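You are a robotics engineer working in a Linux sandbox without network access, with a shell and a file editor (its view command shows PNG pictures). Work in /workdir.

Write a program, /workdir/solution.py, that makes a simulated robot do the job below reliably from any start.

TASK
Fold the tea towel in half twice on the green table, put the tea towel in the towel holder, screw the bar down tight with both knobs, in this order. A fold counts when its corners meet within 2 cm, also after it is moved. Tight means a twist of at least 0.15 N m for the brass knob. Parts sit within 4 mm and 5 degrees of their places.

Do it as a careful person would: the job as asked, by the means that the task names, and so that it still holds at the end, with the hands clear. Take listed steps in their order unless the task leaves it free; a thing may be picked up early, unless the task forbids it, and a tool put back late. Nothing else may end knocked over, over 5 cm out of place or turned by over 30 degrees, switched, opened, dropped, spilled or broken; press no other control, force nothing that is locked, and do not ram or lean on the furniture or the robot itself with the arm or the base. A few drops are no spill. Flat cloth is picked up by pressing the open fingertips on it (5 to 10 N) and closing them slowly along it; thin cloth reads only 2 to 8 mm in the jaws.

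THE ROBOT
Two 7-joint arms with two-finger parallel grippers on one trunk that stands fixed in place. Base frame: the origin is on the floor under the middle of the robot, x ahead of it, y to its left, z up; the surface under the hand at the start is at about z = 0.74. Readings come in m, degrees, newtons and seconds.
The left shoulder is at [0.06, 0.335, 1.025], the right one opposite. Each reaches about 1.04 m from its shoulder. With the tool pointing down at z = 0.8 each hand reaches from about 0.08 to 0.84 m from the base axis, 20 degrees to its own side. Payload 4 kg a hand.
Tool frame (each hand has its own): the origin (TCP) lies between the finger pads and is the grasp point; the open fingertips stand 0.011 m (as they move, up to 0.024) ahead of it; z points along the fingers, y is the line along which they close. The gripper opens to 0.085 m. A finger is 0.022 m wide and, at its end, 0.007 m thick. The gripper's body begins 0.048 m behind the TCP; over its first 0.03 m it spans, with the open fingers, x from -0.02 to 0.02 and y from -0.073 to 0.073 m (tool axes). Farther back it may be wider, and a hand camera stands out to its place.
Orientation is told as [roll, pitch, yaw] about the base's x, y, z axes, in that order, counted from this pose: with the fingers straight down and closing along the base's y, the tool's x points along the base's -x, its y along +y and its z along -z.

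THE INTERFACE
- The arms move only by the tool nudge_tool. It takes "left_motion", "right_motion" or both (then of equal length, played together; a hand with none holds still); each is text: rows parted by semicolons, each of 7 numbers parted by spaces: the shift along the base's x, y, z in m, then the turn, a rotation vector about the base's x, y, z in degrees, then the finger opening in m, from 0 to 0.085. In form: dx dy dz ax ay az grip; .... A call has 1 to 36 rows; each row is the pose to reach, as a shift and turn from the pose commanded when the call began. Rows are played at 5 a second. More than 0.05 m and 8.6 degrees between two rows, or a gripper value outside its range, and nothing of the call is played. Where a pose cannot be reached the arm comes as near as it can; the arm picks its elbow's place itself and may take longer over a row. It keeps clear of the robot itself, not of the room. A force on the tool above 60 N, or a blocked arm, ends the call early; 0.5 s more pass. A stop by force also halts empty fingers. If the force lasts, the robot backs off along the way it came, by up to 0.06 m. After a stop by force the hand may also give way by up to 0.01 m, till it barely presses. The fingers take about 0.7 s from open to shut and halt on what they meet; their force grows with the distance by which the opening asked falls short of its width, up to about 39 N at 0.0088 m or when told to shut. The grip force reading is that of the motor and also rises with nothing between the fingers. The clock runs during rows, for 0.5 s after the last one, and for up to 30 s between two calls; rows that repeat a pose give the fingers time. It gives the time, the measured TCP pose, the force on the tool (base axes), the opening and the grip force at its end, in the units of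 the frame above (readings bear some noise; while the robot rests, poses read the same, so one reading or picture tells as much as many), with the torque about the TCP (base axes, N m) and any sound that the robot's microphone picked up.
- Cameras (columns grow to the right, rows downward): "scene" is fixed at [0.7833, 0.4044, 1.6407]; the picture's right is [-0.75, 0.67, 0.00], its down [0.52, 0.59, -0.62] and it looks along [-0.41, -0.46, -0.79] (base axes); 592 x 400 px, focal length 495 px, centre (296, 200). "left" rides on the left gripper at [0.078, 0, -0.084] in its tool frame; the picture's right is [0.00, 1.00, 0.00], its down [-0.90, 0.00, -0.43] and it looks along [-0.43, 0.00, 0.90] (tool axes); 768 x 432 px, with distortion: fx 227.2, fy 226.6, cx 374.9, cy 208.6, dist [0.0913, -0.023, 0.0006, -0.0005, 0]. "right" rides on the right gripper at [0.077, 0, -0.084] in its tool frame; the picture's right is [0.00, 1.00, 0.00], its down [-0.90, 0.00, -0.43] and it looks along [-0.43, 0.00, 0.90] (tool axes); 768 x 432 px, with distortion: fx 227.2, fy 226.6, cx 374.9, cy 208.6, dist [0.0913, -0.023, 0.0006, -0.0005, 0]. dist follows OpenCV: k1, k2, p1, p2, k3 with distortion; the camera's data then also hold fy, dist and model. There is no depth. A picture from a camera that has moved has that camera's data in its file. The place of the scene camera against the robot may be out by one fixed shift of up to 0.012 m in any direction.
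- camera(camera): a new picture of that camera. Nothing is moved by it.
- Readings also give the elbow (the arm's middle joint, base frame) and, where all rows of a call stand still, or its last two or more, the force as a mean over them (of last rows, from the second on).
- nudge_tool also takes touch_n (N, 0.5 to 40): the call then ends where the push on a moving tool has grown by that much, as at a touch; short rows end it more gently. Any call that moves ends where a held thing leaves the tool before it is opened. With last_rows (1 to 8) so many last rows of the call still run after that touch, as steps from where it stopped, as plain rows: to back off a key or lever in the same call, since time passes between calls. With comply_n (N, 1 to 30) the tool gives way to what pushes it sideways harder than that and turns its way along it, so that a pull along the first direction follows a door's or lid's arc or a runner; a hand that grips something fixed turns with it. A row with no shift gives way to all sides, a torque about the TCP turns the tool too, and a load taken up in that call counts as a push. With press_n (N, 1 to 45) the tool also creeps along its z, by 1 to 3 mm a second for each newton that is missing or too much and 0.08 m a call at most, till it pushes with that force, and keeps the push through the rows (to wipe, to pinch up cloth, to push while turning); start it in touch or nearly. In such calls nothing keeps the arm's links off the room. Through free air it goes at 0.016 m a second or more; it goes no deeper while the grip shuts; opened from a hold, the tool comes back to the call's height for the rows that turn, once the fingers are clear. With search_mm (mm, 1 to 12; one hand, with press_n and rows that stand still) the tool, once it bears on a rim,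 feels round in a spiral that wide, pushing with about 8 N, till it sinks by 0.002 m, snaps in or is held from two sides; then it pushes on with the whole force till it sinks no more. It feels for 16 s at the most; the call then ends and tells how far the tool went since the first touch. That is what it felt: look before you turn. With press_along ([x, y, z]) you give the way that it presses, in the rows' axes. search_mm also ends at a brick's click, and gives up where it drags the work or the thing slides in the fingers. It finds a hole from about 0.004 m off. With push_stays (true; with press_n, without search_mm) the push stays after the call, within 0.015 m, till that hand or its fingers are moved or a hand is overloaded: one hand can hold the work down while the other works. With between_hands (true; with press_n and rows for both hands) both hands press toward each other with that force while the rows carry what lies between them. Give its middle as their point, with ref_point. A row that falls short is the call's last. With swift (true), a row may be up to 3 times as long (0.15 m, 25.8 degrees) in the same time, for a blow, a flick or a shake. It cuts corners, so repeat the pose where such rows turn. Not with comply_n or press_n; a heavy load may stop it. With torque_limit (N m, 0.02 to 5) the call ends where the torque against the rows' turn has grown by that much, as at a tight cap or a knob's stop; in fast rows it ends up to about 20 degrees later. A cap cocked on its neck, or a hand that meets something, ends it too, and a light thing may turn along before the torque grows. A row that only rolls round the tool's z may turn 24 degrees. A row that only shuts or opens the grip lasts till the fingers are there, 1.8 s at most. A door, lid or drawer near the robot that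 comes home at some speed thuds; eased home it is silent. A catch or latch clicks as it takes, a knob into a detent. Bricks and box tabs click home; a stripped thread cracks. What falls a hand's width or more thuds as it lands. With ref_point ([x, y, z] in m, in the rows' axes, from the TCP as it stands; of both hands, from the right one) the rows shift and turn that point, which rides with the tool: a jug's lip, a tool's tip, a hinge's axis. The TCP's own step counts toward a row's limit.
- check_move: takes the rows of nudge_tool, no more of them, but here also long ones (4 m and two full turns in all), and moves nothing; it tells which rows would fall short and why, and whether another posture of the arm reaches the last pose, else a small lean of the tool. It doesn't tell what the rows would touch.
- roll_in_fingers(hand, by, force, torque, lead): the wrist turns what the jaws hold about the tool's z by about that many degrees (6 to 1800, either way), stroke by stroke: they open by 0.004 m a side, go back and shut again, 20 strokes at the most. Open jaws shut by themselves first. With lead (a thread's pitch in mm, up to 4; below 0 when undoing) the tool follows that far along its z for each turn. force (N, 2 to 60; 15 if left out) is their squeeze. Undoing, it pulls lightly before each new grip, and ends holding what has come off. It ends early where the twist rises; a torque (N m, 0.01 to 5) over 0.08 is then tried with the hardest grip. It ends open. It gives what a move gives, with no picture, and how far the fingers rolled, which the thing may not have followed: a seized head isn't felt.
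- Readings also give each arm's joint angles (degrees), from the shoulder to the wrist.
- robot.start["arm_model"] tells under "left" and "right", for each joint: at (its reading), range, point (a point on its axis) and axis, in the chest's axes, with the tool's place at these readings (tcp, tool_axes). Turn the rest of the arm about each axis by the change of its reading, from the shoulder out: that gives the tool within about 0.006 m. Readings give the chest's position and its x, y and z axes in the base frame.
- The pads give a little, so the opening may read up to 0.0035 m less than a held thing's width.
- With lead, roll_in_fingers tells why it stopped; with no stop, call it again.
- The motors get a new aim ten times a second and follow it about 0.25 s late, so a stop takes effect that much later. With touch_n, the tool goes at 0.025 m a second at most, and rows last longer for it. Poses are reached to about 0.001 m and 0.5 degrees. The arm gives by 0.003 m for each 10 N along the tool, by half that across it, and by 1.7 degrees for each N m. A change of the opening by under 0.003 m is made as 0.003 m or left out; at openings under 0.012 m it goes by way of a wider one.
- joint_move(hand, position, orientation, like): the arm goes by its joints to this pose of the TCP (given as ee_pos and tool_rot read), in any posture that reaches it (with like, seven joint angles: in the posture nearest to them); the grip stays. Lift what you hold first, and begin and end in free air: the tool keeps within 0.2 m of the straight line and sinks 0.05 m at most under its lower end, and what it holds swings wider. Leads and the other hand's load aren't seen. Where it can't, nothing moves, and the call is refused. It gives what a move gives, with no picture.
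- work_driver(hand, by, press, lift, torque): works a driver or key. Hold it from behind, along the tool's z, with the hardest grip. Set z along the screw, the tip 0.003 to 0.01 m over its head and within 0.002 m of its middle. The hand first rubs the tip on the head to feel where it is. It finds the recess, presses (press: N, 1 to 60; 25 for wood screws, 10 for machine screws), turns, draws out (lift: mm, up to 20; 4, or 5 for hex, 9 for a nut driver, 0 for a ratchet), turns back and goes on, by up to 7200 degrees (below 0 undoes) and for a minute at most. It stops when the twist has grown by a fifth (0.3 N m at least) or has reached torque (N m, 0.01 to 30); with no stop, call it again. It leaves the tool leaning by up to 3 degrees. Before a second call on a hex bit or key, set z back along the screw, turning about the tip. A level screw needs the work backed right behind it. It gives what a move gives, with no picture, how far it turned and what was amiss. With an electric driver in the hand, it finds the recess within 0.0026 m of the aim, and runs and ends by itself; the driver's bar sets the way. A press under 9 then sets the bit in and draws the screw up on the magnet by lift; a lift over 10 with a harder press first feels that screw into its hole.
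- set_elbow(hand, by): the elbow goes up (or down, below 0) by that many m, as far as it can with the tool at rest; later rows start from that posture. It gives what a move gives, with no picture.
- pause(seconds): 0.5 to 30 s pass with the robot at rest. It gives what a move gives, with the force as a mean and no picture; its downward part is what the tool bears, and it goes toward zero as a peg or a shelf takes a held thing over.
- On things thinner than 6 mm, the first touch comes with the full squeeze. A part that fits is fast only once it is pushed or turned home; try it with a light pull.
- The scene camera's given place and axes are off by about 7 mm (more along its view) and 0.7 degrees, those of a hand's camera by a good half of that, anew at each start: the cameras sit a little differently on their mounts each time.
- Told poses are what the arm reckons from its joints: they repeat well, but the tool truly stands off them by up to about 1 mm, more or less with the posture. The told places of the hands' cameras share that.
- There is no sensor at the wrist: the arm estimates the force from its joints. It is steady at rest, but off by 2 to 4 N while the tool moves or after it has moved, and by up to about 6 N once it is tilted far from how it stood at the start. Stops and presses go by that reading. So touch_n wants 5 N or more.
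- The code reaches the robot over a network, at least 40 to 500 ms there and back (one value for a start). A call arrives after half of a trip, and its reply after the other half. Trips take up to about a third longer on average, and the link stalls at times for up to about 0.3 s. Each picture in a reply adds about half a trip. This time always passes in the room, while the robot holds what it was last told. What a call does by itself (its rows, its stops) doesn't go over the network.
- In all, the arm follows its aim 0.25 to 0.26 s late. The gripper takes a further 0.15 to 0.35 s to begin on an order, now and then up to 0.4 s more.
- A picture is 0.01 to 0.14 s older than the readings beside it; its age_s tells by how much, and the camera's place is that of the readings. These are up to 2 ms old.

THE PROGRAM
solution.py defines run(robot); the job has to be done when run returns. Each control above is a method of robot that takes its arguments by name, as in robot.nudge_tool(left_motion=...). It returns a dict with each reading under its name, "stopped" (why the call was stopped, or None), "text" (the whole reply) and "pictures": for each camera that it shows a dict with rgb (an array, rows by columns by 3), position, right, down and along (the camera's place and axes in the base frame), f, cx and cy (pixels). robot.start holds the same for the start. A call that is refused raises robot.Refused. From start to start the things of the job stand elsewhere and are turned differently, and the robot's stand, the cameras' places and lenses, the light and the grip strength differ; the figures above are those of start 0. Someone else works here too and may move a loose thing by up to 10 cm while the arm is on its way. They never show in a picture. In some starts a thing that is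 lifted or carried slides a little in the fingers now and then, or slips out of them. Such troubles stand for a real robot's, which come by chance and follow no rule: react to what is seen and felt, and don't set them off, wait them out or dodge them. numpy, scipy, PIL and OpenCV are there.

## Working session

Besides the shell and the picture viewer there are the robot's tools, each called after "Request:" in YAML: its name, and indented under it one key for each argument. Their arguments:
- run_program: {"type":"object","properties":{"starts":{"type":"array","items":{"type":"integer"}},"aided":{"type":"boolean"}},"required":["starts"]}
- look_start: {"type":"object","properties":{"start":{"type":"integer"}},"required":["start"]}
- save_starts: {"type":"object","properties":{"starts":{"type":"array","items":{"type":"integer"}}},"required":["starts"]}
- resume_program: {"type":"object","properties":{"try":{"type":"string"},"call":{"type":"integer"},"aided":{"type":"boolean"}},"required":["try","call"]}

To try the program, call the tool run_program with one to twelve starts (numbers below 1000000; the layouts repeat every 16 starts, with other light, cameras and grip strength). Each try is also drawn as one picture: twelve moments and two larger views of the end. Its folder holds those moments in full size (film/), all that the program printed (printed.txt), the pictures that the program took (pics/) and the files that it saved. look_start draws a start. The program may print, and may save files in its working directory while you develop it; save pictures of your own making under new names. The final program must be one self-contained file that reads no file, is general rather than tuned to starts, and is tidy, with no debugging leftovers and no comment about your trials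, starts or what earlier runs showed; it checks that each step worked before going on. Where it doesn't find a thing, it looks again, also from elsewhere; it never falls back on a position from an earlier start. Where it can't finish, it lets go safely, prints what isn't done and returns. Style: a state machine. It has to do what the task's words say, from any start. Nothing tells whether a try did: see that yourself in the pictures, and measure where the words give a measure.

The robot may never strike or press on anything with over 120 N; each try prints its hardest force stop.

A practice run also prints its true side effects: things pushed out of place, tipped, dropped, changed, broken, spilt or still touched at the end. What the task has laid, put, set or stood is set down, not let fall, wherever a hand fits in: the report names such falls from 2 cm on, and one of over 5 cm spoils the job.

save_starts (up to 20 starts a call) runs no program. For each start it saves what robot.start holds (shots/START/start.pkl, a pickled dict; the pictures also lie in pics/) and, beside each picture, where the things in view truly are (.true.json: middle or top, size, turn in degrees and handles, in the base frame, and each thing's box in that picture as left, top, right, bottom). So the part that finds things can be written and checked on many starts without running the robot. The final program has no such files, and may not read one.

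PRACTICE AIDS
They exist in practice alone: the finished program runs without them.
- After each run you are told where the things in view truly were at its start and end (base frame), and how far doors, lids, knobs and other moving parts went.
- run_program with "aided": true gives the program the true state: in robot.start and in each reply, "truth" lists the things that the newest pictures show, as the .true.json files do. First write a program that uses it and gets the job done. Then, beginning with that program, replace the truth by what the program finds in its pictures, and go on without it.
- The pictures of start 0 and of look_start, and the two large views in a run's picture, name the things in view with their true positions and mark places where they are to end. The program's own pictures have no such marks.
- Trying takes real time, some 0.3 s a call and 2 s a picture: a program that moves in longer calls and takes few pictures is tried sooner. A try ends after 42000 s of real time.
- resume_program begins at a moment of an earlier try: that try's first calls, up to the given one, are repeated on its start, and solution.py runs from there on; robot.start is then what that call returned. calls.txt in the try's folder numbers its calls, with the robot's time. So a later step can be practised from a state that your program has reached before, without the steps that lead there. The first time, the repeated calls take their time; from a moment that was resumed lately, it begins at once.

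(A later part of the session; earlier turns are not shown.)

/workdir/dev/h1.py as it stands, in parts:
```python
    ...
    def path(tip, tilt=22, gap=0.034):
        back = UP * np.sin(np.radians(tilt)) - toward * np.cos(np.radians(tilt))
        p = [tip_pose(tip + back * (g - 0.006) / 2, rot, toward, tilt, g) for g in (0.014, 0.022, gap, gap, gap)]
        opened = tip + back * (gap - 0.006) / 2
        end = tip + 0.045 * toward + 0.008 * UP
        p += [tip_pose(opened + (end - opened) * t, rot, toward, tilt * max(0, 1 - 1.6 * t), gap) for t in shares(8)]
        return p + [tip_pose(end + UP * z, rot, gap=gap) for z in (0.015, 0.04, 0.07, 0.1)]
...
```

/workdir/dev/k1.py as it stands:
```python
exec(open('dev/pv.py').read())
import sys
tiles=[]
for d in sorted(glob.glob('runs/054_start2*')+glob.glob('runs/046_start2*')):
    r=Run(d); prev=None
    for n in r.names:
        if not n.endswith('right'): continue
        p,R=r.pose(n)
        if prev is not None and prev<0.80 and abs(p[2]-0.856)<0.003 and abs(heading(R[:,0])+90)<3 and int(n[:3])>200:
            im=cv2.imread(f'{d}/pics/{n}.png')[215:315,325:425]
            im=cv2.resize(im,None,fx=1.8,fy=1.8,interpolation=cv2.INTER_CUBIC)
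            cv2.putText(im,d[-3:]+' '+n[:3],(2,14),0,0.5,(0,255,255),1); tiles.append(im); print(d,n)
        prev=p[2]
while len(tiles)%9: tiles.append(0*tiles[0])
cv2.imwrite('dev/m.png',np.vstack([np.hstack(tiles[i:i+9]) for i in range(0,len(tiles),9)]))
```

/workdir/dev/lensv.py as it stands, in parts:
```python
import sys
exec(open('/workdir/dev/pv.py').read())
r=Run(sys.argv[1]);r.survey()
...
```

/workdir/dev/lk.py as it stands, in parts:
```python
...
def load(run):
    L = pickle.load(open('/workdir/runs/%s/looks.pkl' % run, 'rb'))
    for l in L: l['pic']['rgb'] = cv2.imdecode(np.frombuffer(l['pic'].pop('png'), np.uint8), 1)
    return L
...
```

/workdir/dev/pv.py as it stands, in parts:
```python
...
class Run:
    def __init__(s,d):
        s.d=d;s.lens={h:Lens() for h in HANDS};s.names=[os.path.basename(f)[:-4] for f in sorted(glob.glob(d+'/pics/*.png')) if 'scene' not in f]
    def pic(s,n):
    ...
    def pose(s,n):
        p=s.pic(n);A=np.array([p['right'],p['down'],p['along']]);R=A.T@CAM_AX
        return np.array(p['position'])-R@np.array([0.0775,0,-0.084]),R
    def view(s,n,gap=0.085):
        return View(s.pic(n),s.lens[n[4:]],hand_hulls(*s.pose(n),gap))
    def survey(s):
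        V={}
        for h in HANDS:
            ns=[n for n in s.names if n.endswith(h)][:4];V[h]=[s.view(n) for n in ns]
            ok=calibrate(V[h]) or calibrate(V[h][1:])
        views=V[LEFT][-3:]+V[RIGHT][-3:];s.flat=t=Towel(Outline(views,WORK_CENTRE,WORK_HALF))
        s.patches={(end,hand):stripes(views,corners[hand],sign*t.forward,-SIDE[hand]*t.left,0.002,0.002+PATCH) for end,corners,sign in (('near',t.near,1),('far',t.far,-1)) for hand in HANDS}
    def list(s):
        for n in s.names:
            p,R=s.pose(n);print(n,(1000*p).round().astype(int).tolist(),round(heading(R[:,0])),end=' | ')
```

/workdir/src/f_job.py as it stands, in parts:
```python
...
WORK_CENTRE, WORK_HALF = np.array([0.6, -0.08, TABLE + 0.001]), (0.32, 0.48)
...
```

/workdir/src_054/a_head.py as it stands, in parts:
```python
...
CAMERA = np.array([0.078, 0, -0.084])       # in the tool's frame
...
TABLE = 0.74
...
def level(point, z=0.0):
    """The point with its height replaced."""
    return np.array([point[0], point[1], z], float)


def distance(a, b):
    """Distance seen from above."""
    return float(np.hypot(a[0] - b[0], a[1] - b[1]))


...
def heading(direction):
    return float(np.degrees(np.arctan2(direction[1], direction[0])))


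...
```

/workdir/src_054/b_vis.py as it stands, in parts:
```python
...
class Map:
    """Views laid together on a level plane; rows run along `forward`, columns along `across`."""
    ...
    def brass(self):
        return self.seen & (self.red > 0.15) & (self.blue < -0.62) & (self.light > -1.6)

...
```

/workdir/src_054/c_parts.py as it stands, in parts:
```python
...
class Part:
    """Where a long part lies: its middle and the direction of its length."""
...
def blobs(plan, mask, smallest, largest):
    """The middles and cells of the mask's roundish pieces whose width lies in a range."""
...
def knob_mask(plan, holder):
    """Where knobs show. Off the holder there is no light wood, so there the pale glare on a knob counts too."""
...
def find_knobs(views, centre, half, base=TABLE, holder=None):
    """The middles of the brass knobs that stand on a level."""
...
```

Request:
run_program:
  starts: [224,225,226,227,228,229,230,231,232,233,234,235]

```text
start 224: the program ran to its end; ended at 994 s after 345 calls; force stops 0; side effects: none; picture: runs/058_start224/film.png
truly, at the start (base frame, m): tea towel middle [0.585, 0.08, 0.741], its own corners [[0.802, -0.075, 0.741], [0.804, 0.236, 0.741], [0.366, 0.237, 0.741], [0.367, -0.077, 0.742]], 99% lying open; green table top [0.675, 0.29, 0.74], turned 90.0 degrees; towel holder top [0.515, -0.265, 0.748], turned -180.0 degrees; holder bar middle [0.5, -0.097, 0.748], turned -179.0 degrees; brass knob middle [0.718, -0.122, 0.749], turned 95.0 degrees; brass knob middle [0.749, -0.183, 0.749], turned 97.0 degrees; towel holder middle [0.515, -0.265, 0.772], turned -180.0 degrees
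truly, at the end (base frame, m): tea towel middle [0.514, -0.259, 0.754], its own corners [[0.599, -0.172, 0.753], [0.604, -0.184, 0.749], [0.601, -0.167, 0.749], [0.589, -0.163, 0.76]], 26% lying open; green table top [0.675, 0.29, 0.74], turned 90.0 degrees; towel holder top [0.516, -0.265, 0.748], turned -180.0 degrees; holder bar middle [0.516, -0.266, 0.786], turned -180.0 degrees; brass knob middle [0.374, -0.266, 0.803], turned 4.0 degrees; brass knob middle [0.658, -0.265, 0.803], turned 4.0 degrees; towel holder middle [0.516, -0.265, 0.772], turned -180.0 degrees; yellow t-shirt middle [0.601, 0.53, 0.742], its own corners (two of the hem, then the upper outer ends) [[0.37, 0.363, 0.742], [0.37, 0.696, 0.742], [0.716, 0.782, 0.743], [0.716, 0.278, 0.743]], the middle of its top edge [0.804, 0.53, 0.742], 100% lying open
After step 1 the left corners are 1 mm apart.
After step 1 the right corners are 3 mm apart.
After step 2 the left corners are 9 mm apart.
After step 3 the left corners are 7 mm apart.
The job is done.

start 225: the program ran to its end; ended at 887 s after 312 calls; force stops 0; side effects: none; picture: runs/058_start225/film.png
truly, at the start (base frame, m): tea towel middle [0.585, 0.08, 0.741], its own corners [[0.802, -0.074, 0.741], [0.804, 0.237, 0.741], [0.366, 0.238, 0.741], [0.367, -0.077, 0.742]], 99% lying open; green table top [0.675, 0.29, 0.74], turned 90.0 degrees; towel holder top [0.515, -0.265, 0.748], turned -180.0 degrees; holder bar middle [0.517, -0.117, 0.748], turned 177.0 degrees; brass knob middle [0.743, -0.156, 0.749], turned 117.0 degrees; brass knob middle [0.714, -0.248, 0.749], turned 73.0 degrees; towel holder middle [0.515, -0.265, 0.772], turned -180.0 degrees
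truly, at the end (base frame, m): tea towel middle [0.51, -0.263, 0.752], its own corners [[0.599, -0.18, 0.755], [0.595, -0.176, 0.749], [0.596, -0.175, 0.751], [0.598, -0.171, 0.753]], 25% lying open; towel holder top [0.515, -0.264, 0.748], turned 180.0 degrees; holder bar middle [0.514, -0.264, 0.786], turned -180.0 degrees; brass knob middle [0.373, -0.264, 0.803], turned 18.0 degrees; brass knob middle [0.657, -0.264, 0.803], turned -27.0 degrees; towel holder middle [0.515, -0.264, 0.772], turned 180.0 degrees; yellow t-shirt middle [0.601, 0.53, 0.742], its own corners (two of the hem, then the upper outer ends) [[0.369, 0.364, 0.742], [0.369, 0.697, 0.742], [0.716, 0.783, 0.743], [0.716, 0.278, 0.743]], the middle of its top edge [0.804, 0.53, 0.742], 100% lying open
After step 1 the left corners are 1 mm apart.
After step 1 the right corners are 3 mm apart.
After step 2 the left corners are 11 mm apart.
After step 3 the left corners are 9 mm apart.
The job is done.

start 226: the program ran to its end; ended at 1191 s after 480 calls; force stops 0; side effects: none; picture: runs/058_start226/film.png
truly, at the start (base frame, m): tea towel middle [0.585, 0.08, 0.741], its own corners [[0.802, -0.074, 0.741], [0.804, 0.237, 0.741], [0.366, 0.238, 0.741], [0.367, -0.077, 0.742]], 99% lying open; green table top [0.675, 0.29, 0.74], turned 90.0 degrees; towel holder top [0.515, -0.265, 0.748], turned -180.0 degrees; holder bar middle [0.543, -0.095, 0.748], turned -180.0 degrees; brass knob middle [0.77, -0.172, 0.749], turned 67.0 degrees; brass knob middle [0.745, -0.125, 0.749], turned 75.0 degrees; towel holder middle [0.515, -0.265, 0.772], turned -180.0 degrees
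truly, at the end (base frame, m): tea towel middle [0.516, -0.26, 0.753], its own corners [[0.604, -0.179, 0.755], [0.604, -0.177, 0.749], [0.604, -0.165, 0.751], [0.603, -0.165, 0.756]], 26% lying open; green table top [0.675, 0.29, 0.74], turned 90.0 degrees; towel holder top [0.516, -0.266, 0.748], turned 180.0 degrees; holder bar middle [0.515, -0.266, 0.786], turned 180.0 degrees; brass knob middle [0.658, -0.267, 0.803], turned -107.0 degrees; brass knob middle [0.374, -0.265, 0.803], turned -130.0 degrees; towel holder middle [0.516, -0.266, 0.772], turned 180.0 degrees; yellow t-shirt middle [0.601, 0.53, 0.742], its own corners (two of the hem, then the upper outer ends) [[0.369, 0.364, 0.742], [0.369, 0.697, 0.742], [0.716, 0.783, 0.743], [0.716, 0.278, 0.743]], the middle of its top edge [0.804, 0.53, 0.742], 100% lying open
After step 1 the left corners are 1 mm apart.
After step 1 the right corners are 4 mm apart.
After step 2 the left corners are 13 mm apart.
After step 3 the left corners are 10 mm apart.
set_knob: stopped in row 3 (right hand): the held thing left the tool; the commanded pose is now the measured one
set_knob: the knob has moved
The job is done.

start 227: the program ran to its end; ended at 1963 s after 1071 calls; force stops 0; side effects: none; picture: runs/058_start227/film.png
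truly, at the start (base frame, m): tea towel middle [0.585, 0.08, 0.741], its own corners [[0.802, -0.074, 0.741], [0.804, 0.237, 0.741], [0.366, 0.238, 0.741], [0.367, -0.077, 0.742]], 99% lying open; green table top [0.675, 0.29, 0.74], turned 90.0 degrees; towel holder top [0.515, -0.265, 0.748], turned -180.0 degrees; holder bar middle [0.512, -0.113, 0.748], turned 174.0 degrees; brass knob middle [0.746, -0.096, 0.749], turned 69.0 degrees; brass knob middle [0.712, -0.143, 0.749], turned 83.0 degrees; towel holder middle [0.515, -0.265, 0.772], turned -180.0 degrees
truly, at the end (base frame, m): tea towel middle [0.517, -0.263, 0.751], its own corners [[0.621, -0.197, 0.755], [0.619, -0.188, 0.749], [0.62, -0.188, 0.751], [0.621, -0.186, 0.754]], 26% lying open; towel holder top [0.515, -0.264, 0.748], turned 180.0 degrees; holder bar middle [0.515, -0.263, 0.786], turned 180.0 degrees; brass knob middle [0.373, -0.264, 0.803], turned -78.0 degrees; brass knob middle [0.657, -0.265, 0.803], turned -19.0 degrees; towel holder middle [0.515, -0.264, 0.772], turned 180.0 degrees; yellow t-shirt middle [0.601, 0.53, 0.742], its own corners (two of the hem, then the upper outer ends) [[0.369, 0.364, 0.742], [0.369, 0.697, 0.742], [0.716, 0.783, 0.743], [0.716, 0.278, 0.743]], the middle of its top edge [0.804, 0.53, 0.742], 100% lying open
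After step 1 the left corners are 1 mm apart.
After step 1 the right corners are 2 mm apart.
After step 2 the left corners are 10 mm apart.
After step 2 the left corners are 10 mm apart.
After step 2 the left corners are 9 mm apart.
After step 2 the left corners are 10 mm apart.
After step 2 the left corners are 10 mm apart.
After step 2 the left corners are 10 mm apart.
After step 2 the left corners are 10 mm apart.
After step 2 the left corners are 11 mm apart.
clear_way: stopped in row 3 (right hand): the held thing left the tool; the commanded pose is now the measured one
After step 2 the left corners are 10 mm apart.
clear_way: the knob cannot be found
After step 2 the left corners are 10 mm apart.
After step 3 the left corners are 11 mm apart.
set_knob: stopped in row 3 (right hand): the held thing left the tool; the commanded pose is now the measured one
set_knob: the knob could not be taken squarely where it was
set_knob: stopped in row 3 (right hand): the held thing left the tool; the commanded pose is now the measured one
The job is done.

start 228: the program ran to its end; ended at 1160 s after 487 calls; force stops 0; side effects: none; picture: runs/058_start228/film.png
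truly, at the start (base frame, m): tea towel middle [0.585, 0.08, 0.741], its own corners [[0.802, -0.074, 0.741], [0.804, 0.237, 0.741], [0.366, 0.238, 0.741], [0.367, -0.077, 0.742]], 99% lying open; green table top [0.675, 0.29, 0.74], turned 90.0 degrees; towel holder top [0.515, -0.265, 0.748], turned -180.0 degrees; holder bar middle [0.514, -0.119, 0.748], turned -178.0 degrees; brass knob middle [0.726, -0.111, 0.749], turned 80.0 degrees; brass knob middle [0.754, -0.249, 0.749], turned 66.0 degrees; towel holder middle [0.515, -0.265, 0.772], turned -180.0 degrees
truly, at the end (base frame, m): tea towel middle [0.53, -0.257, 0.753], its own corners [[0.619, -0.178, 0.755], [0.616, -0.168, 0.749], [0.619, -0.166, 0.751], [0.618, -0.165, 0.756]], 26% lying open; towel holder top [0.528, -0.26, 0.748], turned -178.0 degrees; holder bar middle [0.528, -0.259, 0.786], turned -178.0 degrees; brass knob middle [0.386, -0.264, 0.803], turned -14.0 degrees; brass knob middle [0.67, -0.256, 0.803], turned -106.0 degrees; towel holder middle [0.528, -0.26, 0.772], turned -178.0 degrees; yellow t-shirt middle [0.601, 0.53, 0.742], its own corners (two of the hem, then the upper outer ends) [[0.369, 0.364, 0.742], [0.369, 0.697, 0.742], [0.716, 0.783, 0.743], [0.716, 0.278, 0.743]], the middle of its top edge [0.804, 0.53, 0.742], 100% lying open
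After step 1 the left corners are 1 mm apart.
After step 1 the right corners are 2 mm apart.
After step 2 the left corners are 11 mm apart.
After step 3 the left corners are 9 mm apart.
lay_bar: stopped in row 3 (right hand): the held thing left the tool; the commanded pose is now the measured one
letting go: stopped in row 1 (right hand): the held thing left the tool; the commanded pose is now the measured one
set_knob: the knob did not go onto the stud
The job is done.

start 229: the program ran to its end; ended at 1003 s after 366 calls; force stops 0; side effects: none; picture: runs/058_start229/film.png
truly, at the start (base frame, m): tea towel middle [0.585, 0.08, 0.741], its own corners [[0.802, -0.074, 0.741], [0.804, 0.237, 0.741], [0.366, 0.238, 0.741], [0.367, -0.077, 0.742]], 99% lying open; green table top [0.675, 0.29, 0.74], turned 90.0 degrees; towel holder top [0.515, -0.265, 0.748], turned -180.0 degrees; holder bar middle [0.515, -0.109, 0.748], turned -176.0 degrees; brass knob middle [0.759, -0.148, 0.749], turned 118.0 degrees; brass knob middle [0.72, -0.228, 0.749], turned 94.0 degrees; towel holder middle [0.515, -0.265, 0.772], turned -180.0 degrees
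truly, at the end (base frame, m): tea towel middle [0.505, -0.259, 0.752], its own corners [[0.604, -0.187, 0.754], [0.597, -0.178, 0.749], [0.599, -0.176, 0.751], [0.601, -0.177, 0.753]], 26% lying open; towel holder top [0.506, -0.263, 0.748], turned 178.0 degrees; holder bar middle [0.507, -0.264, 0.786], turned 178.0 degrees; brass knob middle [0.648, -0.268, 0.803], turned 12.0 degrees; brass knob middle [0.364, -0.258, 0.803], turned -2.0 degrees; towel holder middle [0.506, -0.263, 0.772], turned 178.0 degrees; yellow t-shirt middle [0.601, 0.53, 0.742], its own corners (two of the hem, then the upper outer ends) [[0.369, 0.364, 0.742], [0.369, 0.697, 0.742], [0.716, 0.783, 0.743], [0.716, 0.278, 0.743]], the middle of its top edge [0.804, 0.53, 0.742], 100% lying open
After step 1 the left corners are 1 mm apart.
After step 1 the right corners are 7 mm apart.
After step 2 the left corners are 7 mm apart.
After step 3 the left corners are 7 mm apart.
set_knob: the knob did not go onto the stud
The job is done.

start 230: the program ran to its end; ended at 1032 s after 313 calls; force stops 0; side effects: none; picture: runs/058_start230/film.png
truly, at the start (base frame, m): tea towel middle [0.585, 0.08, 0.741], its own corners [[0.802, -0.075, 0.741], [0.804, 0.236, 0.741], [0.366, 0.237, 0.741], [0.367, -0.077, 0.742]], 99% lying open; green table top [0.675, 0.29, 0.74], turned 90.0 degrees; towel holder top [0.515, -0.265, 0.748], turned -180.0 degrees; holder bar middle [0.595, -0.1, 0.748], turned 180.0 degrees; brass knob middle [0.758, -0.15, 0.749], turned 63.0 degrees; brass knob middle [0.765, -0.226, 0.749], turned 62.0 degrees; towel holder middle [0.515, -0.265, 0.772], turned -180.0 degrees
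truly, at the end (base frame, m): tea towel middle [0.513, -0.263, 0.751], its own corners [[0.616, -0.192, 0.755], [0.613, -0.185, 0.749], [0.615, -0.185, 0.751], [0.616, -0.183, 0.755]], 26% lying open; green table top [0.675, 0.29, 0.74], turned 90.0 degrees; towel holder top [0.515, -0.265, 0.748], turned -180.0 degrees; holder bar middle [0.516, -0.266, 0.786], turned -180.0 degrees; brass knob middle [0.373, -0.265, 0.803], turned -28.0 degrees; brass knob middle [0.657, -0.265, 0.803], turned -23.0 degrees; towel holder middle [0.515, -0.265, 0.772], turned -180.0 degrees; yellow t-shirt middle [0.601, 0.53, 0.742], its own corners (two of the hem, then the upper outer ends) [[0.37, 0.363, 0.742], [0.37, 0.696, 0.742], [0.716, 0.782, 0.743], [0.716, 0.278, 0.743]], the middle of its top edge [0.804, 0.53, 0.742], 100% lying open
After step 1 the left corners are 1 mm apart.
After step 1 the right corners are 1 mm apart.
After step 2 the left corners are 9 mm apart.
After step 3 the left corners are 8 mm apart.
The job is done.

start 231: the program ran to its end; ended at 969 s after 311 calls; force stops 0; side effects: none; picture: runs/058_start231/film.png
truly, at the start (base frame, m): tea towel middle [0.585, 0.08, 0.741], its own corners [[0.802, -0.074, 0.741], [0.804, 0.237, 0.741], [0.366, 0.238, 0.741], [0.367, -0.077, 0.742]], 99% lying open; green table top [0.675, 0.29, 0.74], turned 90.0 degrees; towel holder top [0.515, -0.265, 0.748], turned -180.0 degrees; holder bar middle [0.5, -0.105, 0.748], turned -176.0 degrees; brass knob middle [0.695, -0.098, 0.749], turned 69.0 degrees; brass knob middle [0.712, -0.163, 0.749], turned 119.0 degrees; towel holder middle [0.515, -0.265, 0.772], turned -180.0 degrees
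truly, at the end (base frame, m): tea towel middle [0.517, -0.26, 0.751], its own corners [[0.622, -0.191, 0.754], [0.619, -0.186, 0.749], [0.62, -0.184, 0.751], [0.621, -0.183, 0.752]], 27% lying open; green table top [0.675, 0.29, 0.74], turned 90.0 degrees; towel holder top [0.515, -0.265, 0.748], turned 180.0 degrees; holder bar middle [0.514, -0.265, 0.786], turned 180.0 degrees; brass knob middle [0.373, -0.265, 0.803], turned -27.0 degrees; brass knob middle [0.657, -0.266, 0.803], turned 12.0 degrees; towel holder middle [0.515, -0.265, 0.772], turned 180.0 degrees; yellow t-shirt middle [0.601, 0.53, 0.742], its own corners (two of the hem, then the upper outer ends) [[0.369, 0.364, 0.742], [0.369, 0.697, 0.742], [0.716, 0.783, 0.743], [0.716, 0.278, 0.743]], the middle of its top edge [0.804, 0.53, 0.742], 100% lying open
After step 1 the left corners are 0 mm apart.
After step 1 the right corners are 6 mm apart.
After step 2 the left corners are 8 mm apart.
After step 3 the left corners are 7 mm apart.
The job is done.

start 232: the program ran to its end; ended at 941 s after 336 calls; force stops 0; side effects: none; picture: runs/058_start232/film.png
truly, at the start (base frame, m): tea towel middle [0.585, 0.08, 0.741], its own corners [[0.802, -0.074, 0.741], [0.804, 0.237, 0.741], [0.366, 0.238, 0.741], [0.367, -0.077, 0.742]], 99% lying open; green table top [0.675, 0.29, 0.74], turned 90.0 degrees; towel holder top [0.515, -0.265, 0.748], turned -180.0 degrees; holder bar middle [0.523, -0.123, 0.748], turned -177.0 degrees; brass knob middle [0.709, -0.113, 0.749], turned 72.0 degrees; brass knob middle [0.7, -0.247, 0.749], turned 90.0 degrees; towel holder middle [0.515, -0.265, 0.772], turned -180.0 degrees
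truly, at the end (base frame, m): tea towel middle [0.509, -0.265, 0.752], its own corners [[0.608, -0.191, 0.755], [0.604, -0.182, 0.749], [0.607, -0.182, 0.751], [0.608, -0.181, 0.755]], 26% lying open; green table top [0.675, 0.29, 0.74], turned 90.0 degrees; towel holder top [0.515, -0.265, 0.748], turned -180.0 degrees; holder bar middle [0.515, -0.266, 0.786], turned 180.0 degrees; brass knob middle [0.373, -0.265, 0.803], turned -25.0 degrees; brass knob middle [0.657, -0.265, 0.803], turned -2.0 degrees; towel holder middle [0.515, -0.265, 0.772], turned -180.0 degrees; yellow t-shirt middle [0.601, 0.53, 0.742], its own corners (two of the hem, then the upper outer ends) [[0.369, 0.364, 0.742], [0.369, 0.697, 0.742], [0.716, 0.783, 0.743], [0.716, 0.278, 0.743]], the middle of its top edge [0.804, 0.53, 0.742], 100% lying open
After step 1 the left corners are 1 mm apart.
After step 1 the right corners are 2 mm apart.
After step 2 the left corners are 8 mm apart.
After step 3 the left corners are 11 mm apart.
set_knob: the knob has moved
The job is done.

start 233: the program ran to its end; ended at 882 s after 302 calls; force stops 0; side effects: none; picture: runs/058_start233/film.png
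truly, at the start (base frame, m): tea towel middle [0.585, 0.08, 0.741], its own corners [[0.802, -0.074, 0.741], [0.804, 0.237, 0.741], [0.366, 0.238, 0.741], [0.367, -0.077, 0.742]], 99% lying open; green table top [0.675, 0.29, 0.74], turned 90.0 degrees; towel holder top [0.515, -0.265, 0.748], turned -180.0 degrees; holder bar middle [0.51, -0.115, 0.748], turned 176.0 degrees; brass knob middle [0.697, -0.125, 0.749], turned 91.0 degrees; brass knob middle [0.704, -0.26, 0.749], turned 120.0 degrees; towel holder middle [0.515, -0.265, 0.772], turned -180.0 degrees
truly, at the end (base frame, m): tea towel middle [0.512, -0.263, 0.752], its own corners [[0.61, -0.187, 0.755], [0.605, -0.179, 0.749], [0.605, -0.178, 0.751], [0.61, -0.177, 0.754]], 26% lying open; towel holder top [0.515, -0.266, 0.748], turned 180.0 degrees; holder bar middle [0.516, -0.265, 0.786], turned 180.0 degrees; brass knob middle [0.373, -0.265, 0.803], turned -4.0 degrees; brass knob middle [0.657, -0.267, 0.803], turned 24.0 degrees; towel holder middle [0.515, -0.266, 0.772], turned 180.0 degrees; yellow t-shirt middle [0.601, 0.53, 0.742], its own corners (two of the hem, then the upper outer ends) [[0.369, 0.364, 0.742], [0.369, 0.697, 0.742], [0.716, 0.783, 0.743], [0.716, 0.278, 0.743]], the middle of its top edge [0.804, 0.53, 0.742], 100% lying open
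After step 1 the left corners are 2 mm apart.
After step 1 the right corners are 4 mm apart.
After step 2 the left corners are 10 mm apart.
After step 3 the left corners are 10 mm apart.
The job is done.

start 234: the program ran to its end; ended at 952 s after 354 calls; force stops 0; side effects: none; picture: runs/058_start234/film.png
truly, at the start (base frame, m): tea towel middle [0.585, 0.08, 0.741], its own corners [[0.802, -0.074, 0.741], [0.804, 0.237, 0.741], [0.366, 0.238, 0.741], [0.367, -0.077, 0.742]], 99% lying open; green table top [0.675, 0.29, 0.74], turned 90.0 degrees; towel holder top [0.515, -0.265, 0.748], turned -180.0 degrees; holder bar middle [0.52, -0.095, 0.748], turned 179.0 degrees; brass knob middle [0.736, -0.152, 0.749], turned 123.0 degrees; brass knob middle [0.731, -0.215, 0.749], turned 84.0 degrees; towel holder middle [0.515, -0.265, 0.772], turned -180.0 degrees
truly, at the end (base frame, m): tea towel middle [0.513, -0.266, 0.752], its own corners [[0.613, -0.19, 0.755], [0.604, -0.18, 0.749], [0.606, -0.181, 0.751], [0.609, -0.18, 0.755]], 26% lying open; green table top [0.675, 0.29, 0.74], turned 90.0 degrees; towel holder top [0.515, -0.265, 0.748], turned -180.0 degrees; holder bar middle [0.514, -0.265, 0.786], turned -179.0 degrees; brass knob middle [0.373, -0.265, 0.803], turned 15.0 degrees; brass knob middle [0.657, -0.265, 0.803], turned -21.0 degrees; towel holder middle [0.515, -0.265, 0.772], turned -180.0 degrees; yellow t-shirt middle [0.601, 0.53, 0.742], its own corners (two of the hem, then the upper outer ends) [[0.369, 0.364, 0.742], [0.369, 0.697, 0.742], [0.716, 0.783, 0.743], [0.716, 0.278, 0.743]], the middle of its top edge [0.804, 0.53, 0.742], 100% lying open
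After step 1 the left corners are 1 mm apart.
After step 1 the right corners are 2 mm apart.
After step 2 the left corners are 8 mm apart.
After step 3 the left corners are 10 mm apart.
set_knob: stopped (right hand): the held thing left the tool; the commanded pose is now the measured one
The job is done.

start 235: the program ran to its end; ended at 1448 s after 557 calls; force stops 0; side effects: none; picture: runs/058_start235/film.png
truly, at the start (base frame, m): tea towel middle [0.585, 0.08, 0.741], its own corners [[0.802, -0.075, 0.741], [0.804, 0.236, 0.741], [0.366, 0.237, 0.741], [0.367, -0.077, 0.742]], 99% lying open; green table top [0.675, 0.29, 0.74], turned 90.0 degrees; towel holder top [0.515, -0.265, 0.748], turned -180.0 degrees; holder bar middle [0.497, -0.12, 0.748], turned 176.0 degrees; brass knob middle [0.702, -0.129, 0.749], turned 77.0 degrees; brass knob middle [0.727, -0.228, 0.749], turned 67.0 degrees; towel holder middle [0.515, -0.265, 0.772], turned -180.0 degrees
truly, at the end (base frame, m): tea towel middle [0.511, -0.27, 0.754], its own corners [[0.592, -0.183, 0.755], [0.594, -0.177, 0.749], [0.595, -0.174, 0.751], [0.592, -0.172, 0.754]], 25% lying open; green table top [0.675, 0.29, 0.74], turned 90.0 degrees; towel holder top [0.515, -0.265, 0.748], turned 180.0 degrees; holder bar middle [0.514, -0.264, 0.786], turned 180.0 degrees; brass knob middle [0.373, -0.264, 0.803], turned -21.0 degrees; brass knob middle [0.657, -0.265, 0.803], turned -114.0 degrees; towel holder middle [0.515, -0.265, 0.772], turned 180.0 degrees; yellow t-shirt middle [0.601, 0.53, 0.742], its own corners (two of the hem, then the upper outer ends) [[0.37, 0.363, 0.742], [0.37, 0.696, 0.742], [0.716, 0.782, 0.743], [0.716, 0.278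, 0.743]], the middle of its top edge [0.804, 0.53, 0.742], 100% lying open
After step 1 the left corners are 1 mm apart.
After step 1 the right corners are 4 mm apart.
After step 2 the left corners are 10 mm apart.
After step 3 the left corners are 10 mm apart.
set_knob: the knob did not go onto the stud
set_knob: stopped (right hand): the held thing left the tool; the commanded pose is now the measured one
set_knob: stopped in row 3 (right hand): the held thing left the tool; the commanded pose is now the measured one
set_knob: stopped in row 8 (right hand): the held thing left the tool; the commanded pose is now the measured one
The job is done.
```

```bash
cd /workdir; cp solution.py /workdir/runs/solution_058.py; python3 - <<'E'
exec(open('dev/pv.py').read())
r=Run('runs/058_start227'); r.names=[n for n in os.listdir(r.d+'/pics') if n.endswith('png') and 'scene' not in n]; r.names=sorted((n[:-4] for n in r.names),key=lambda n:int(n.split('_')[0])); r.names=[n for n in r.names if 105<=int(n.split('_')[0])<=330]; r.list()
E
```

```text
106_left [596, 25, 884] 1 | 108_right [433, 19, 887] 0 | 118_left [579, 182, 950] 90 | 119_right [580, -60, 951] -90 | 124_left [529, 165, 861] 0 | 133_left [529, 165, 860] 0 | 137_right [531, -242, 960] -90 | 140_right [368, -186, 856] -90 | 144_right [652, -184, 857] -90 | 147_right [531, -242, 961] -90 | 150_right [370, -186, 855] -90 | 153_right [652, -184, 856] -90 | 158_right [577, -130, 856] 0 | 161_right [497, -130, 876] 0 | 164_right [577, -71, 896] 0 | 167_right [627, -178, 887] 0 | 171_right [635, -143, 841] 0 | 175_right [713, -142, 792] 0 | 182_right [663, -263, 911] 0 | 192_left [579, 182, 951] 90 | 193_right [580, -62, 951] -90 | 197_left [529, 163, 861] 1 | 206_left [529, 163, 861] 1 | 210_right [531, -241, 961] -90 |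 213_right [368, -185, 856] -90 | 216_right [652, -185, 856] -90 | 220_right [532, -241, 961] -90 | 223_right [368, -185, 856] -90 | 226_right [652, -185, 856] -90 | 230_right [577, -128, 857] 0 | 234_right [498, -129, 875] 0 | 237_right [576, -69, 896] 0 | 240_right [628, -179, 886] 0 | 243_right [669, -96, 841] 0 | 247_right [747, -95, 792] 0 | 254_right [662, -264, 911] 0 | 264_left [579, 182, 950] 90 | 265_right [581, -61, 950] -90 | 269_left [528, 165, 861] 0 | 278_left [528, 165, 860] 0 | 282_right [531, -242, 962] -90 | 285_right [369, -185, 856] -90 | 288_right [652, -186, 857] -90 | 291_right [531, -240, 960] -90 | 294_right [369, -186, 856] -90 | 298_right [652, -185, 857] -90 | 302_right [578, -130, 854] 0 | 305_right [498, -129, 876] 0 | 308_right [577, -70, 896] 0 | 311_right [627, -180, 886] 0 | 314_right [661, -196, 841] 0 | 319_right [739, -195, 791] 0 | 325_right [662, -264, 911] 0 | 
```

View /workdir/runs/058_start227/film.png

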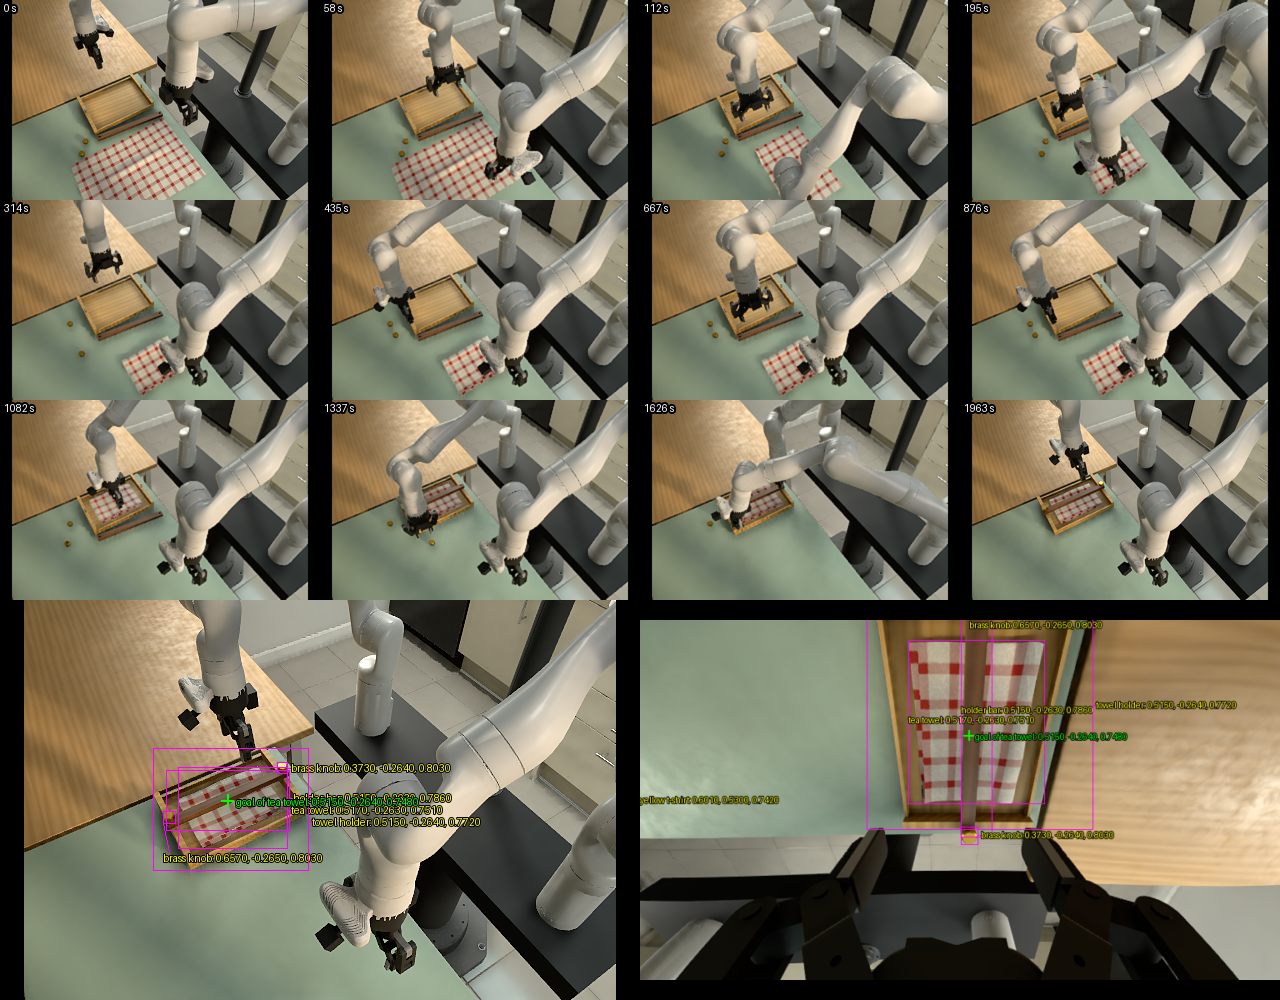

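```bash
cd /workdir; cat > dev/k2.py <<'E'
exec(open('dev/pv.py').read())
r=Run('runs/058_start227'); r.names=sorted(r.names,key=lambda n:int(n.split('_')[0])) if all(len(n.split('_')[0])==3 for n in r.names) else None
E
python3 - <<'E'
import re
s=open('/workdir/dev/pv.py').read()
s=s.replace("s.names=[os.path.basename(f)[:-4] for f in sorted(glob.glob(d+'/pics/*.png')) if 'scene' not in f]","s.names=sorted([os.path.basename(f)[:-4] for f in sorted(glob.glob(d+'/pics/*.png')) if 'scene' not in f],key=lambda n:int(n.split('_')[0]))").replace("s.lens[n[4:]]","s.lens[n.split('_')[1]]")
open('/workdir/dev/pv.py','w').write(s)
E
cat > dev/k2.py <<'E'
exec(open('dev/pv.py').read())
r=Run('runs/058_start227'); r.survey()
holder=Part(np.array([.373,-.265,0]),np.array([.657,-.265,0]))
views=[r.view('118_left'),r.view('119_right')]
print(find_knobs(views,WORK_CENTRE,WORK_HALF,holder=holder))
plan=Map(views,np.array([.66,-.14,TABLE+.009]),(.12,.12))
m=knob_mask(plan,holder)
im=np.clip(np.dstack([plan.light+plan.blue,plan.light,plan.light+plan.red]),-3,1); im=(np.clip(np.exp(im)*0.6,0,1)*255).astype(np.uint8)
im2=im.copy(); im2[m]=(255,0,255); im3=im.copy(); im3[plan.brass()]=(0,255,255)
o=np.hstack([x[::-1,::-1] for x in (im,im3,im2)]); cv2.imwrite('dev/m.png',cv2.resize(o,None,fx=2,fy=2))
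E
python3 dev/k2.py
```

```text
[array([ 0.65492708, -0.13031875,  0.749     ]), array([ 0.71376592, -0.1428221 ,  0.749     ]), array([ 0.74743608, -0.0957373 ,  0.749     ])]
```

View /workdir/dev/m.png

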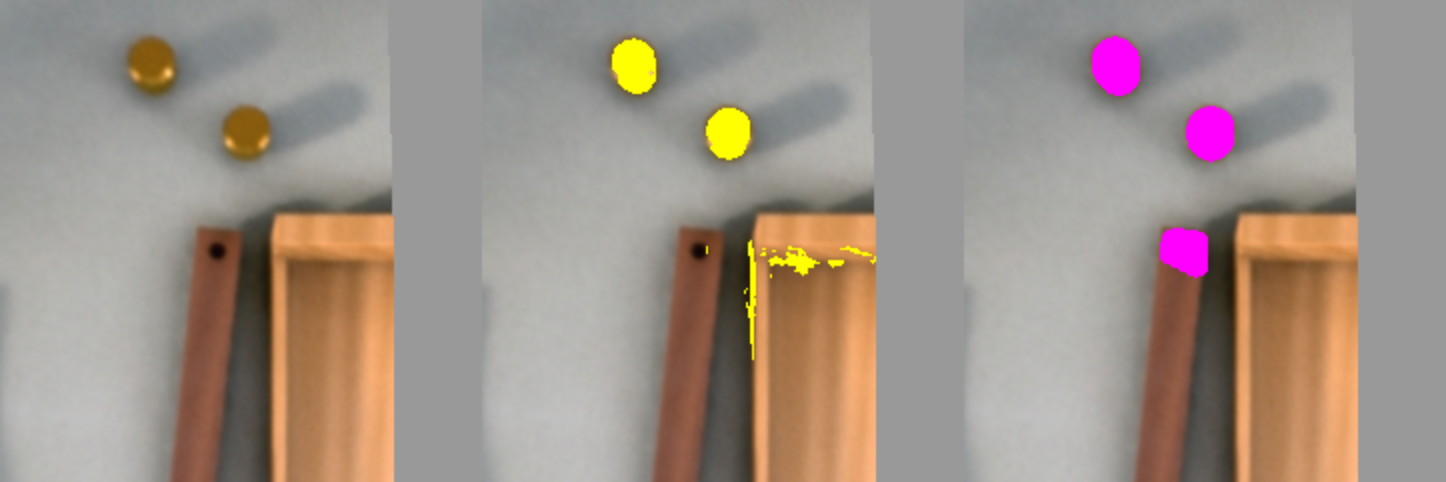

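```bash
cd /workdir; cat dev/kev.py; echo ------; cat dev/kset.py; ls -la dev/*.pkl; nproc; free -g | head -2
```

```text
exec(open('/workdir/dev/lg.py').read())
import sys
S=pickle.load(open('/workdir/dev/kset.pkl','rb'))
def load(s):
    a=Arms.__new__(Arms); a.state=s['state']; l=Lens(); l.error,l.table=s['lens']; a.lenses={RIGHT:l}
    p=dict(s['png']); p['rgb']=cv2.imdecode(np.frombuffer(p['png'],np.uint8),1)
    c=level(s['holder'][0]); f=turn(UP,s['holder'][1]-180)@AHEAD
    if f[0]<0: f=-f
    return a.view(RIGHT,p),Part(c-f*.142,c+f*.142),p['rgb']
def evaluate(find,sel=slice(None),verbose=True):
    hit=0; miss=[]; false=[]; errs=[]
    for n,s in list(enumerate(S))[sel]:
        v,H,rgb=load(s); found=find(v,H); used=set()
        for c,tilt,yaw in s['knobs']:
            c=np.array(c); proj=v.place+(c-v.place)*(v.place[2]-TABLE-.009)/(v.place[2]-c[2])
            d=[distance(k,proj) for k in found]
            if d and min(d)<.012:
                used.add(int(np.argmin(d)))
                if c[2]<.775: hit+=1; errs.append((min(d),distance(v.place,c),n))
            elif c[2]<.775:
                pl=Map([v],c,(.018,.018),step=.003)
                if pl.seen.all() and distance(v.place,c)<.8*(v.place[2]-TABLE): miss.append((n,c))
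        false+=[(n,k) for j,k in enumerate(found) if j not in used]
    e=np.array(errs); near=e[e[:,1]<.02]
    print('hit',hit,'miss',len(miss),'false',len(false),'err all',np.percentile(e[:,0],[50,90,100]).round(4),'near',np.percentile(near[:,0],[50,90,100]).round(4))
    if verbose:
        print('miss',[(n,S[n]['run'][4:],c.round(3).tolist()) for n,c in miss]); print('false',[(n,S[n]['run'][4:],k[:2].round(3).tolist()) for n,k in false])
    return miss,false,e
def crops(items,k=3,half=.04):
    ims=[]
    for n,c in items:
        v,H,rgb=load(S[n]); ims.append(show(Map([v],level(c,TABLE+.009),(half,half)),None,[],k))
        ims[-1]=np.ascontiguousarray(ims[-1]); cv2.putText(ims[-1],str(n),(3,14),0,.5,(255,255,255),1)
    return ims
------
exec(open('/workdir/dev/lg.py').read())
import os,glob
out=[]
for d in sorted(glob.glob('/workdir/runs/02[2-4]_start*')):
    run=os.path.basename(d)
    if not os.path.exists(d+'/log.pkl'): continue
    g=Log(run)
    c=[i for i in g.cams if g.L[i][3] in('set_knob',) and g.L[i][1]['camera']=='right']
    if not c: continue
    try: g.cal()
    except Exception as e: print(run,'cal',e); continue
    seen=set()
    for i in c:
        a=g.arms(i); T=g.truth(i,'brass knob'); H=g.truth(i,'towel holder')
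        if a.gap(RIGHT)<0.06 or not T or not H: continue
        key=(tuple(np.round(a.pos(RIGHT),2)),str([t['centre'] for t in T]))
        if key in seen: continue
        seen.add(key)
        v=g.view(i)
        out.append(dict(run=run,i=i,png=g.L[i][2]['pictures']['right'],state={k:x for k,x in g.state[i].items() if k.startswith(('left_','right_'))},lens=(g.lenses[RIGHT].error,g.lenses[RIGHT].table),knobs=[(t['centre'],t.get('tilt'),t.get('yaw')) for t in T],holder=(H[0]['centre'],H[0].get('yaw'))))
    print(run,len(out))
pickle.dump(out,open('/workdir/dev/kset.pkl','wb'))
-rw-r--r-- 1 agent agent 1678338 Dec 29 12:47 dev/tset.pkl
2
               total        used        free      shared  buff/cache   available
Mem:               3           0           3           0           0           3
```

```bash
cd /workdir; df -h . | tail -1; ls runs | sed 's/_.*//' | uniq | tr '\n' ' '; ls runs/02[2-4]_*/log.pkl 2>/dev/null | wc -l; cat > dev/k3.py <<'E'
exec(open('dev/pv.py').read())
import sys,pickle
out=[]
for d in sorted(glob.glob(sys.argv[1])):
    r=Run(d); r.survey()
    holder=Part(np.array([.373,-.265,0]),np.array([.657,-.265,0])); seen=set()
    for n in r.names:
        if not n.endswith('right') or int(n.split('_')[0])<100: continue
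        p,R=r.pose(n); h=heading(R[:,0]); cam=p+R@CAMERA
        if not(p[2]>.94 and abs(h+90)<3 and (abs(p[1]+.06)<.01 or p[0]>.68) or p[2]<.87 and cam[0]>.69): continue
        if d.endswith('227') and 300<int(n.split('_')[0])<800: continue
        v=r.view(n,.085 if p[2]>.82 else .04)
        plan=Map([v],level(np.array([.68,-.15,0]),TABLE+.009),(.2,.2))
        br=plan.brass(); m=knob_mask(plan,holder)
        found=find_knobs([v],np.array([.68,-.15,0]),(.2,.2),holder=holder)
        for spot,cells in blobs(plan,m,.019,.038):
            if any(distance(spot,k)<.001 for k in found):
                t=tuple(cells.T); pl=Map([v],spot,(.03,.03),step=.0005)
                im=np.clip(np.dstack([pl.light+pl.blue,pl.light,pl.light+pl.red]),-3,1); im=(np.clip(np.exp(im)*0.6,0,1)*255).astype(np.uint8)
                out.append((br[t].mean(),d[-3:],n,spot,im))
pickle.dump(out,open(sys.argv[2],'wb'))
E
(python3 dev/k3.py 'runs/058_*' /tmp/a.pkl & python3 dev/k3.py 'runs/054_*' /tmp/b.pkl; wait; python3 dev/k3.py 'runs/046_*' /tmp/c.pkl); python3 - <<'E'
import pickle,numpy as np,cv2
o=sum((pickle.load(open(f'/tmp/{k}.pkl','rb')) for k in 'abc'),[]); o.sort(key=lambda x:x[0])
print(len(o),np.round([x[0] for x in o[:40]],2))
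t=[]
for s,d,n,spot,im in o[:24]:
    im=np.ascontiguousarray(im); cv2.putText(im,f'{d} {n[:3]} {s:.2f}',(1,12),0,.42,(255,255,255),1); t.append(im)
cv2.imwrite('/workdir/dev/m.png',np.vstack([np.hstack(t[i:i+12]) for i in (0,12)]))
E
```

```text
/dev/vda        252G  5.1G   77G   7% /
002 003 004 005 006 007 008 009 010 011 012 013 014 015 016 017 018 019 020 021 022 023 024 027 028 029 030 031 032 033 034 035 036 037 038 039 040 041 042 043 044 045 046 047 048 049 050 051 052 053 054 055 056 057 058 solution 13
646 [0.01 0.01 0.01 0.2  0.21 0.21 0.23 0.27 0.29 0.3  0.36 0.4  0.4  0.41
 0.47 0.49 0.49 0.49 0.51 0.52 0.55 0.57 0.57 0.59 0.62 0.63 0.63 0.63
 0.63 0.63 0.64 0.64 0.65 0.66 0.66 0.67 0.67 0.68 0.69 0.7 ]
```

View /workdir/dev/m.png

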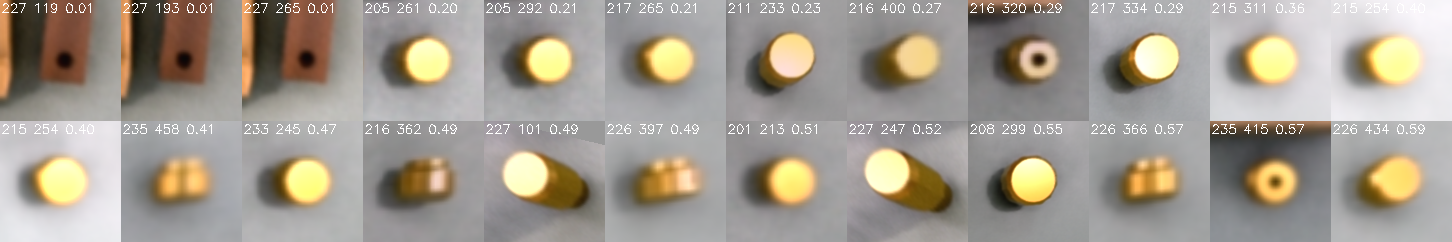

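```bash
cd /workdir; sed -i "s#glob.glob('runs/054_start2\*')+glob.glob('runs/046_start2\*')#glob.glob('runs/058_start2*')#; s#int(n\[:3\])#int(n.split('_')[0])#; s#n\[:3\],#n.split('_')[0],#" dev/k1.py; python3 dev/k1.py | wc -l
```

```text
27
```

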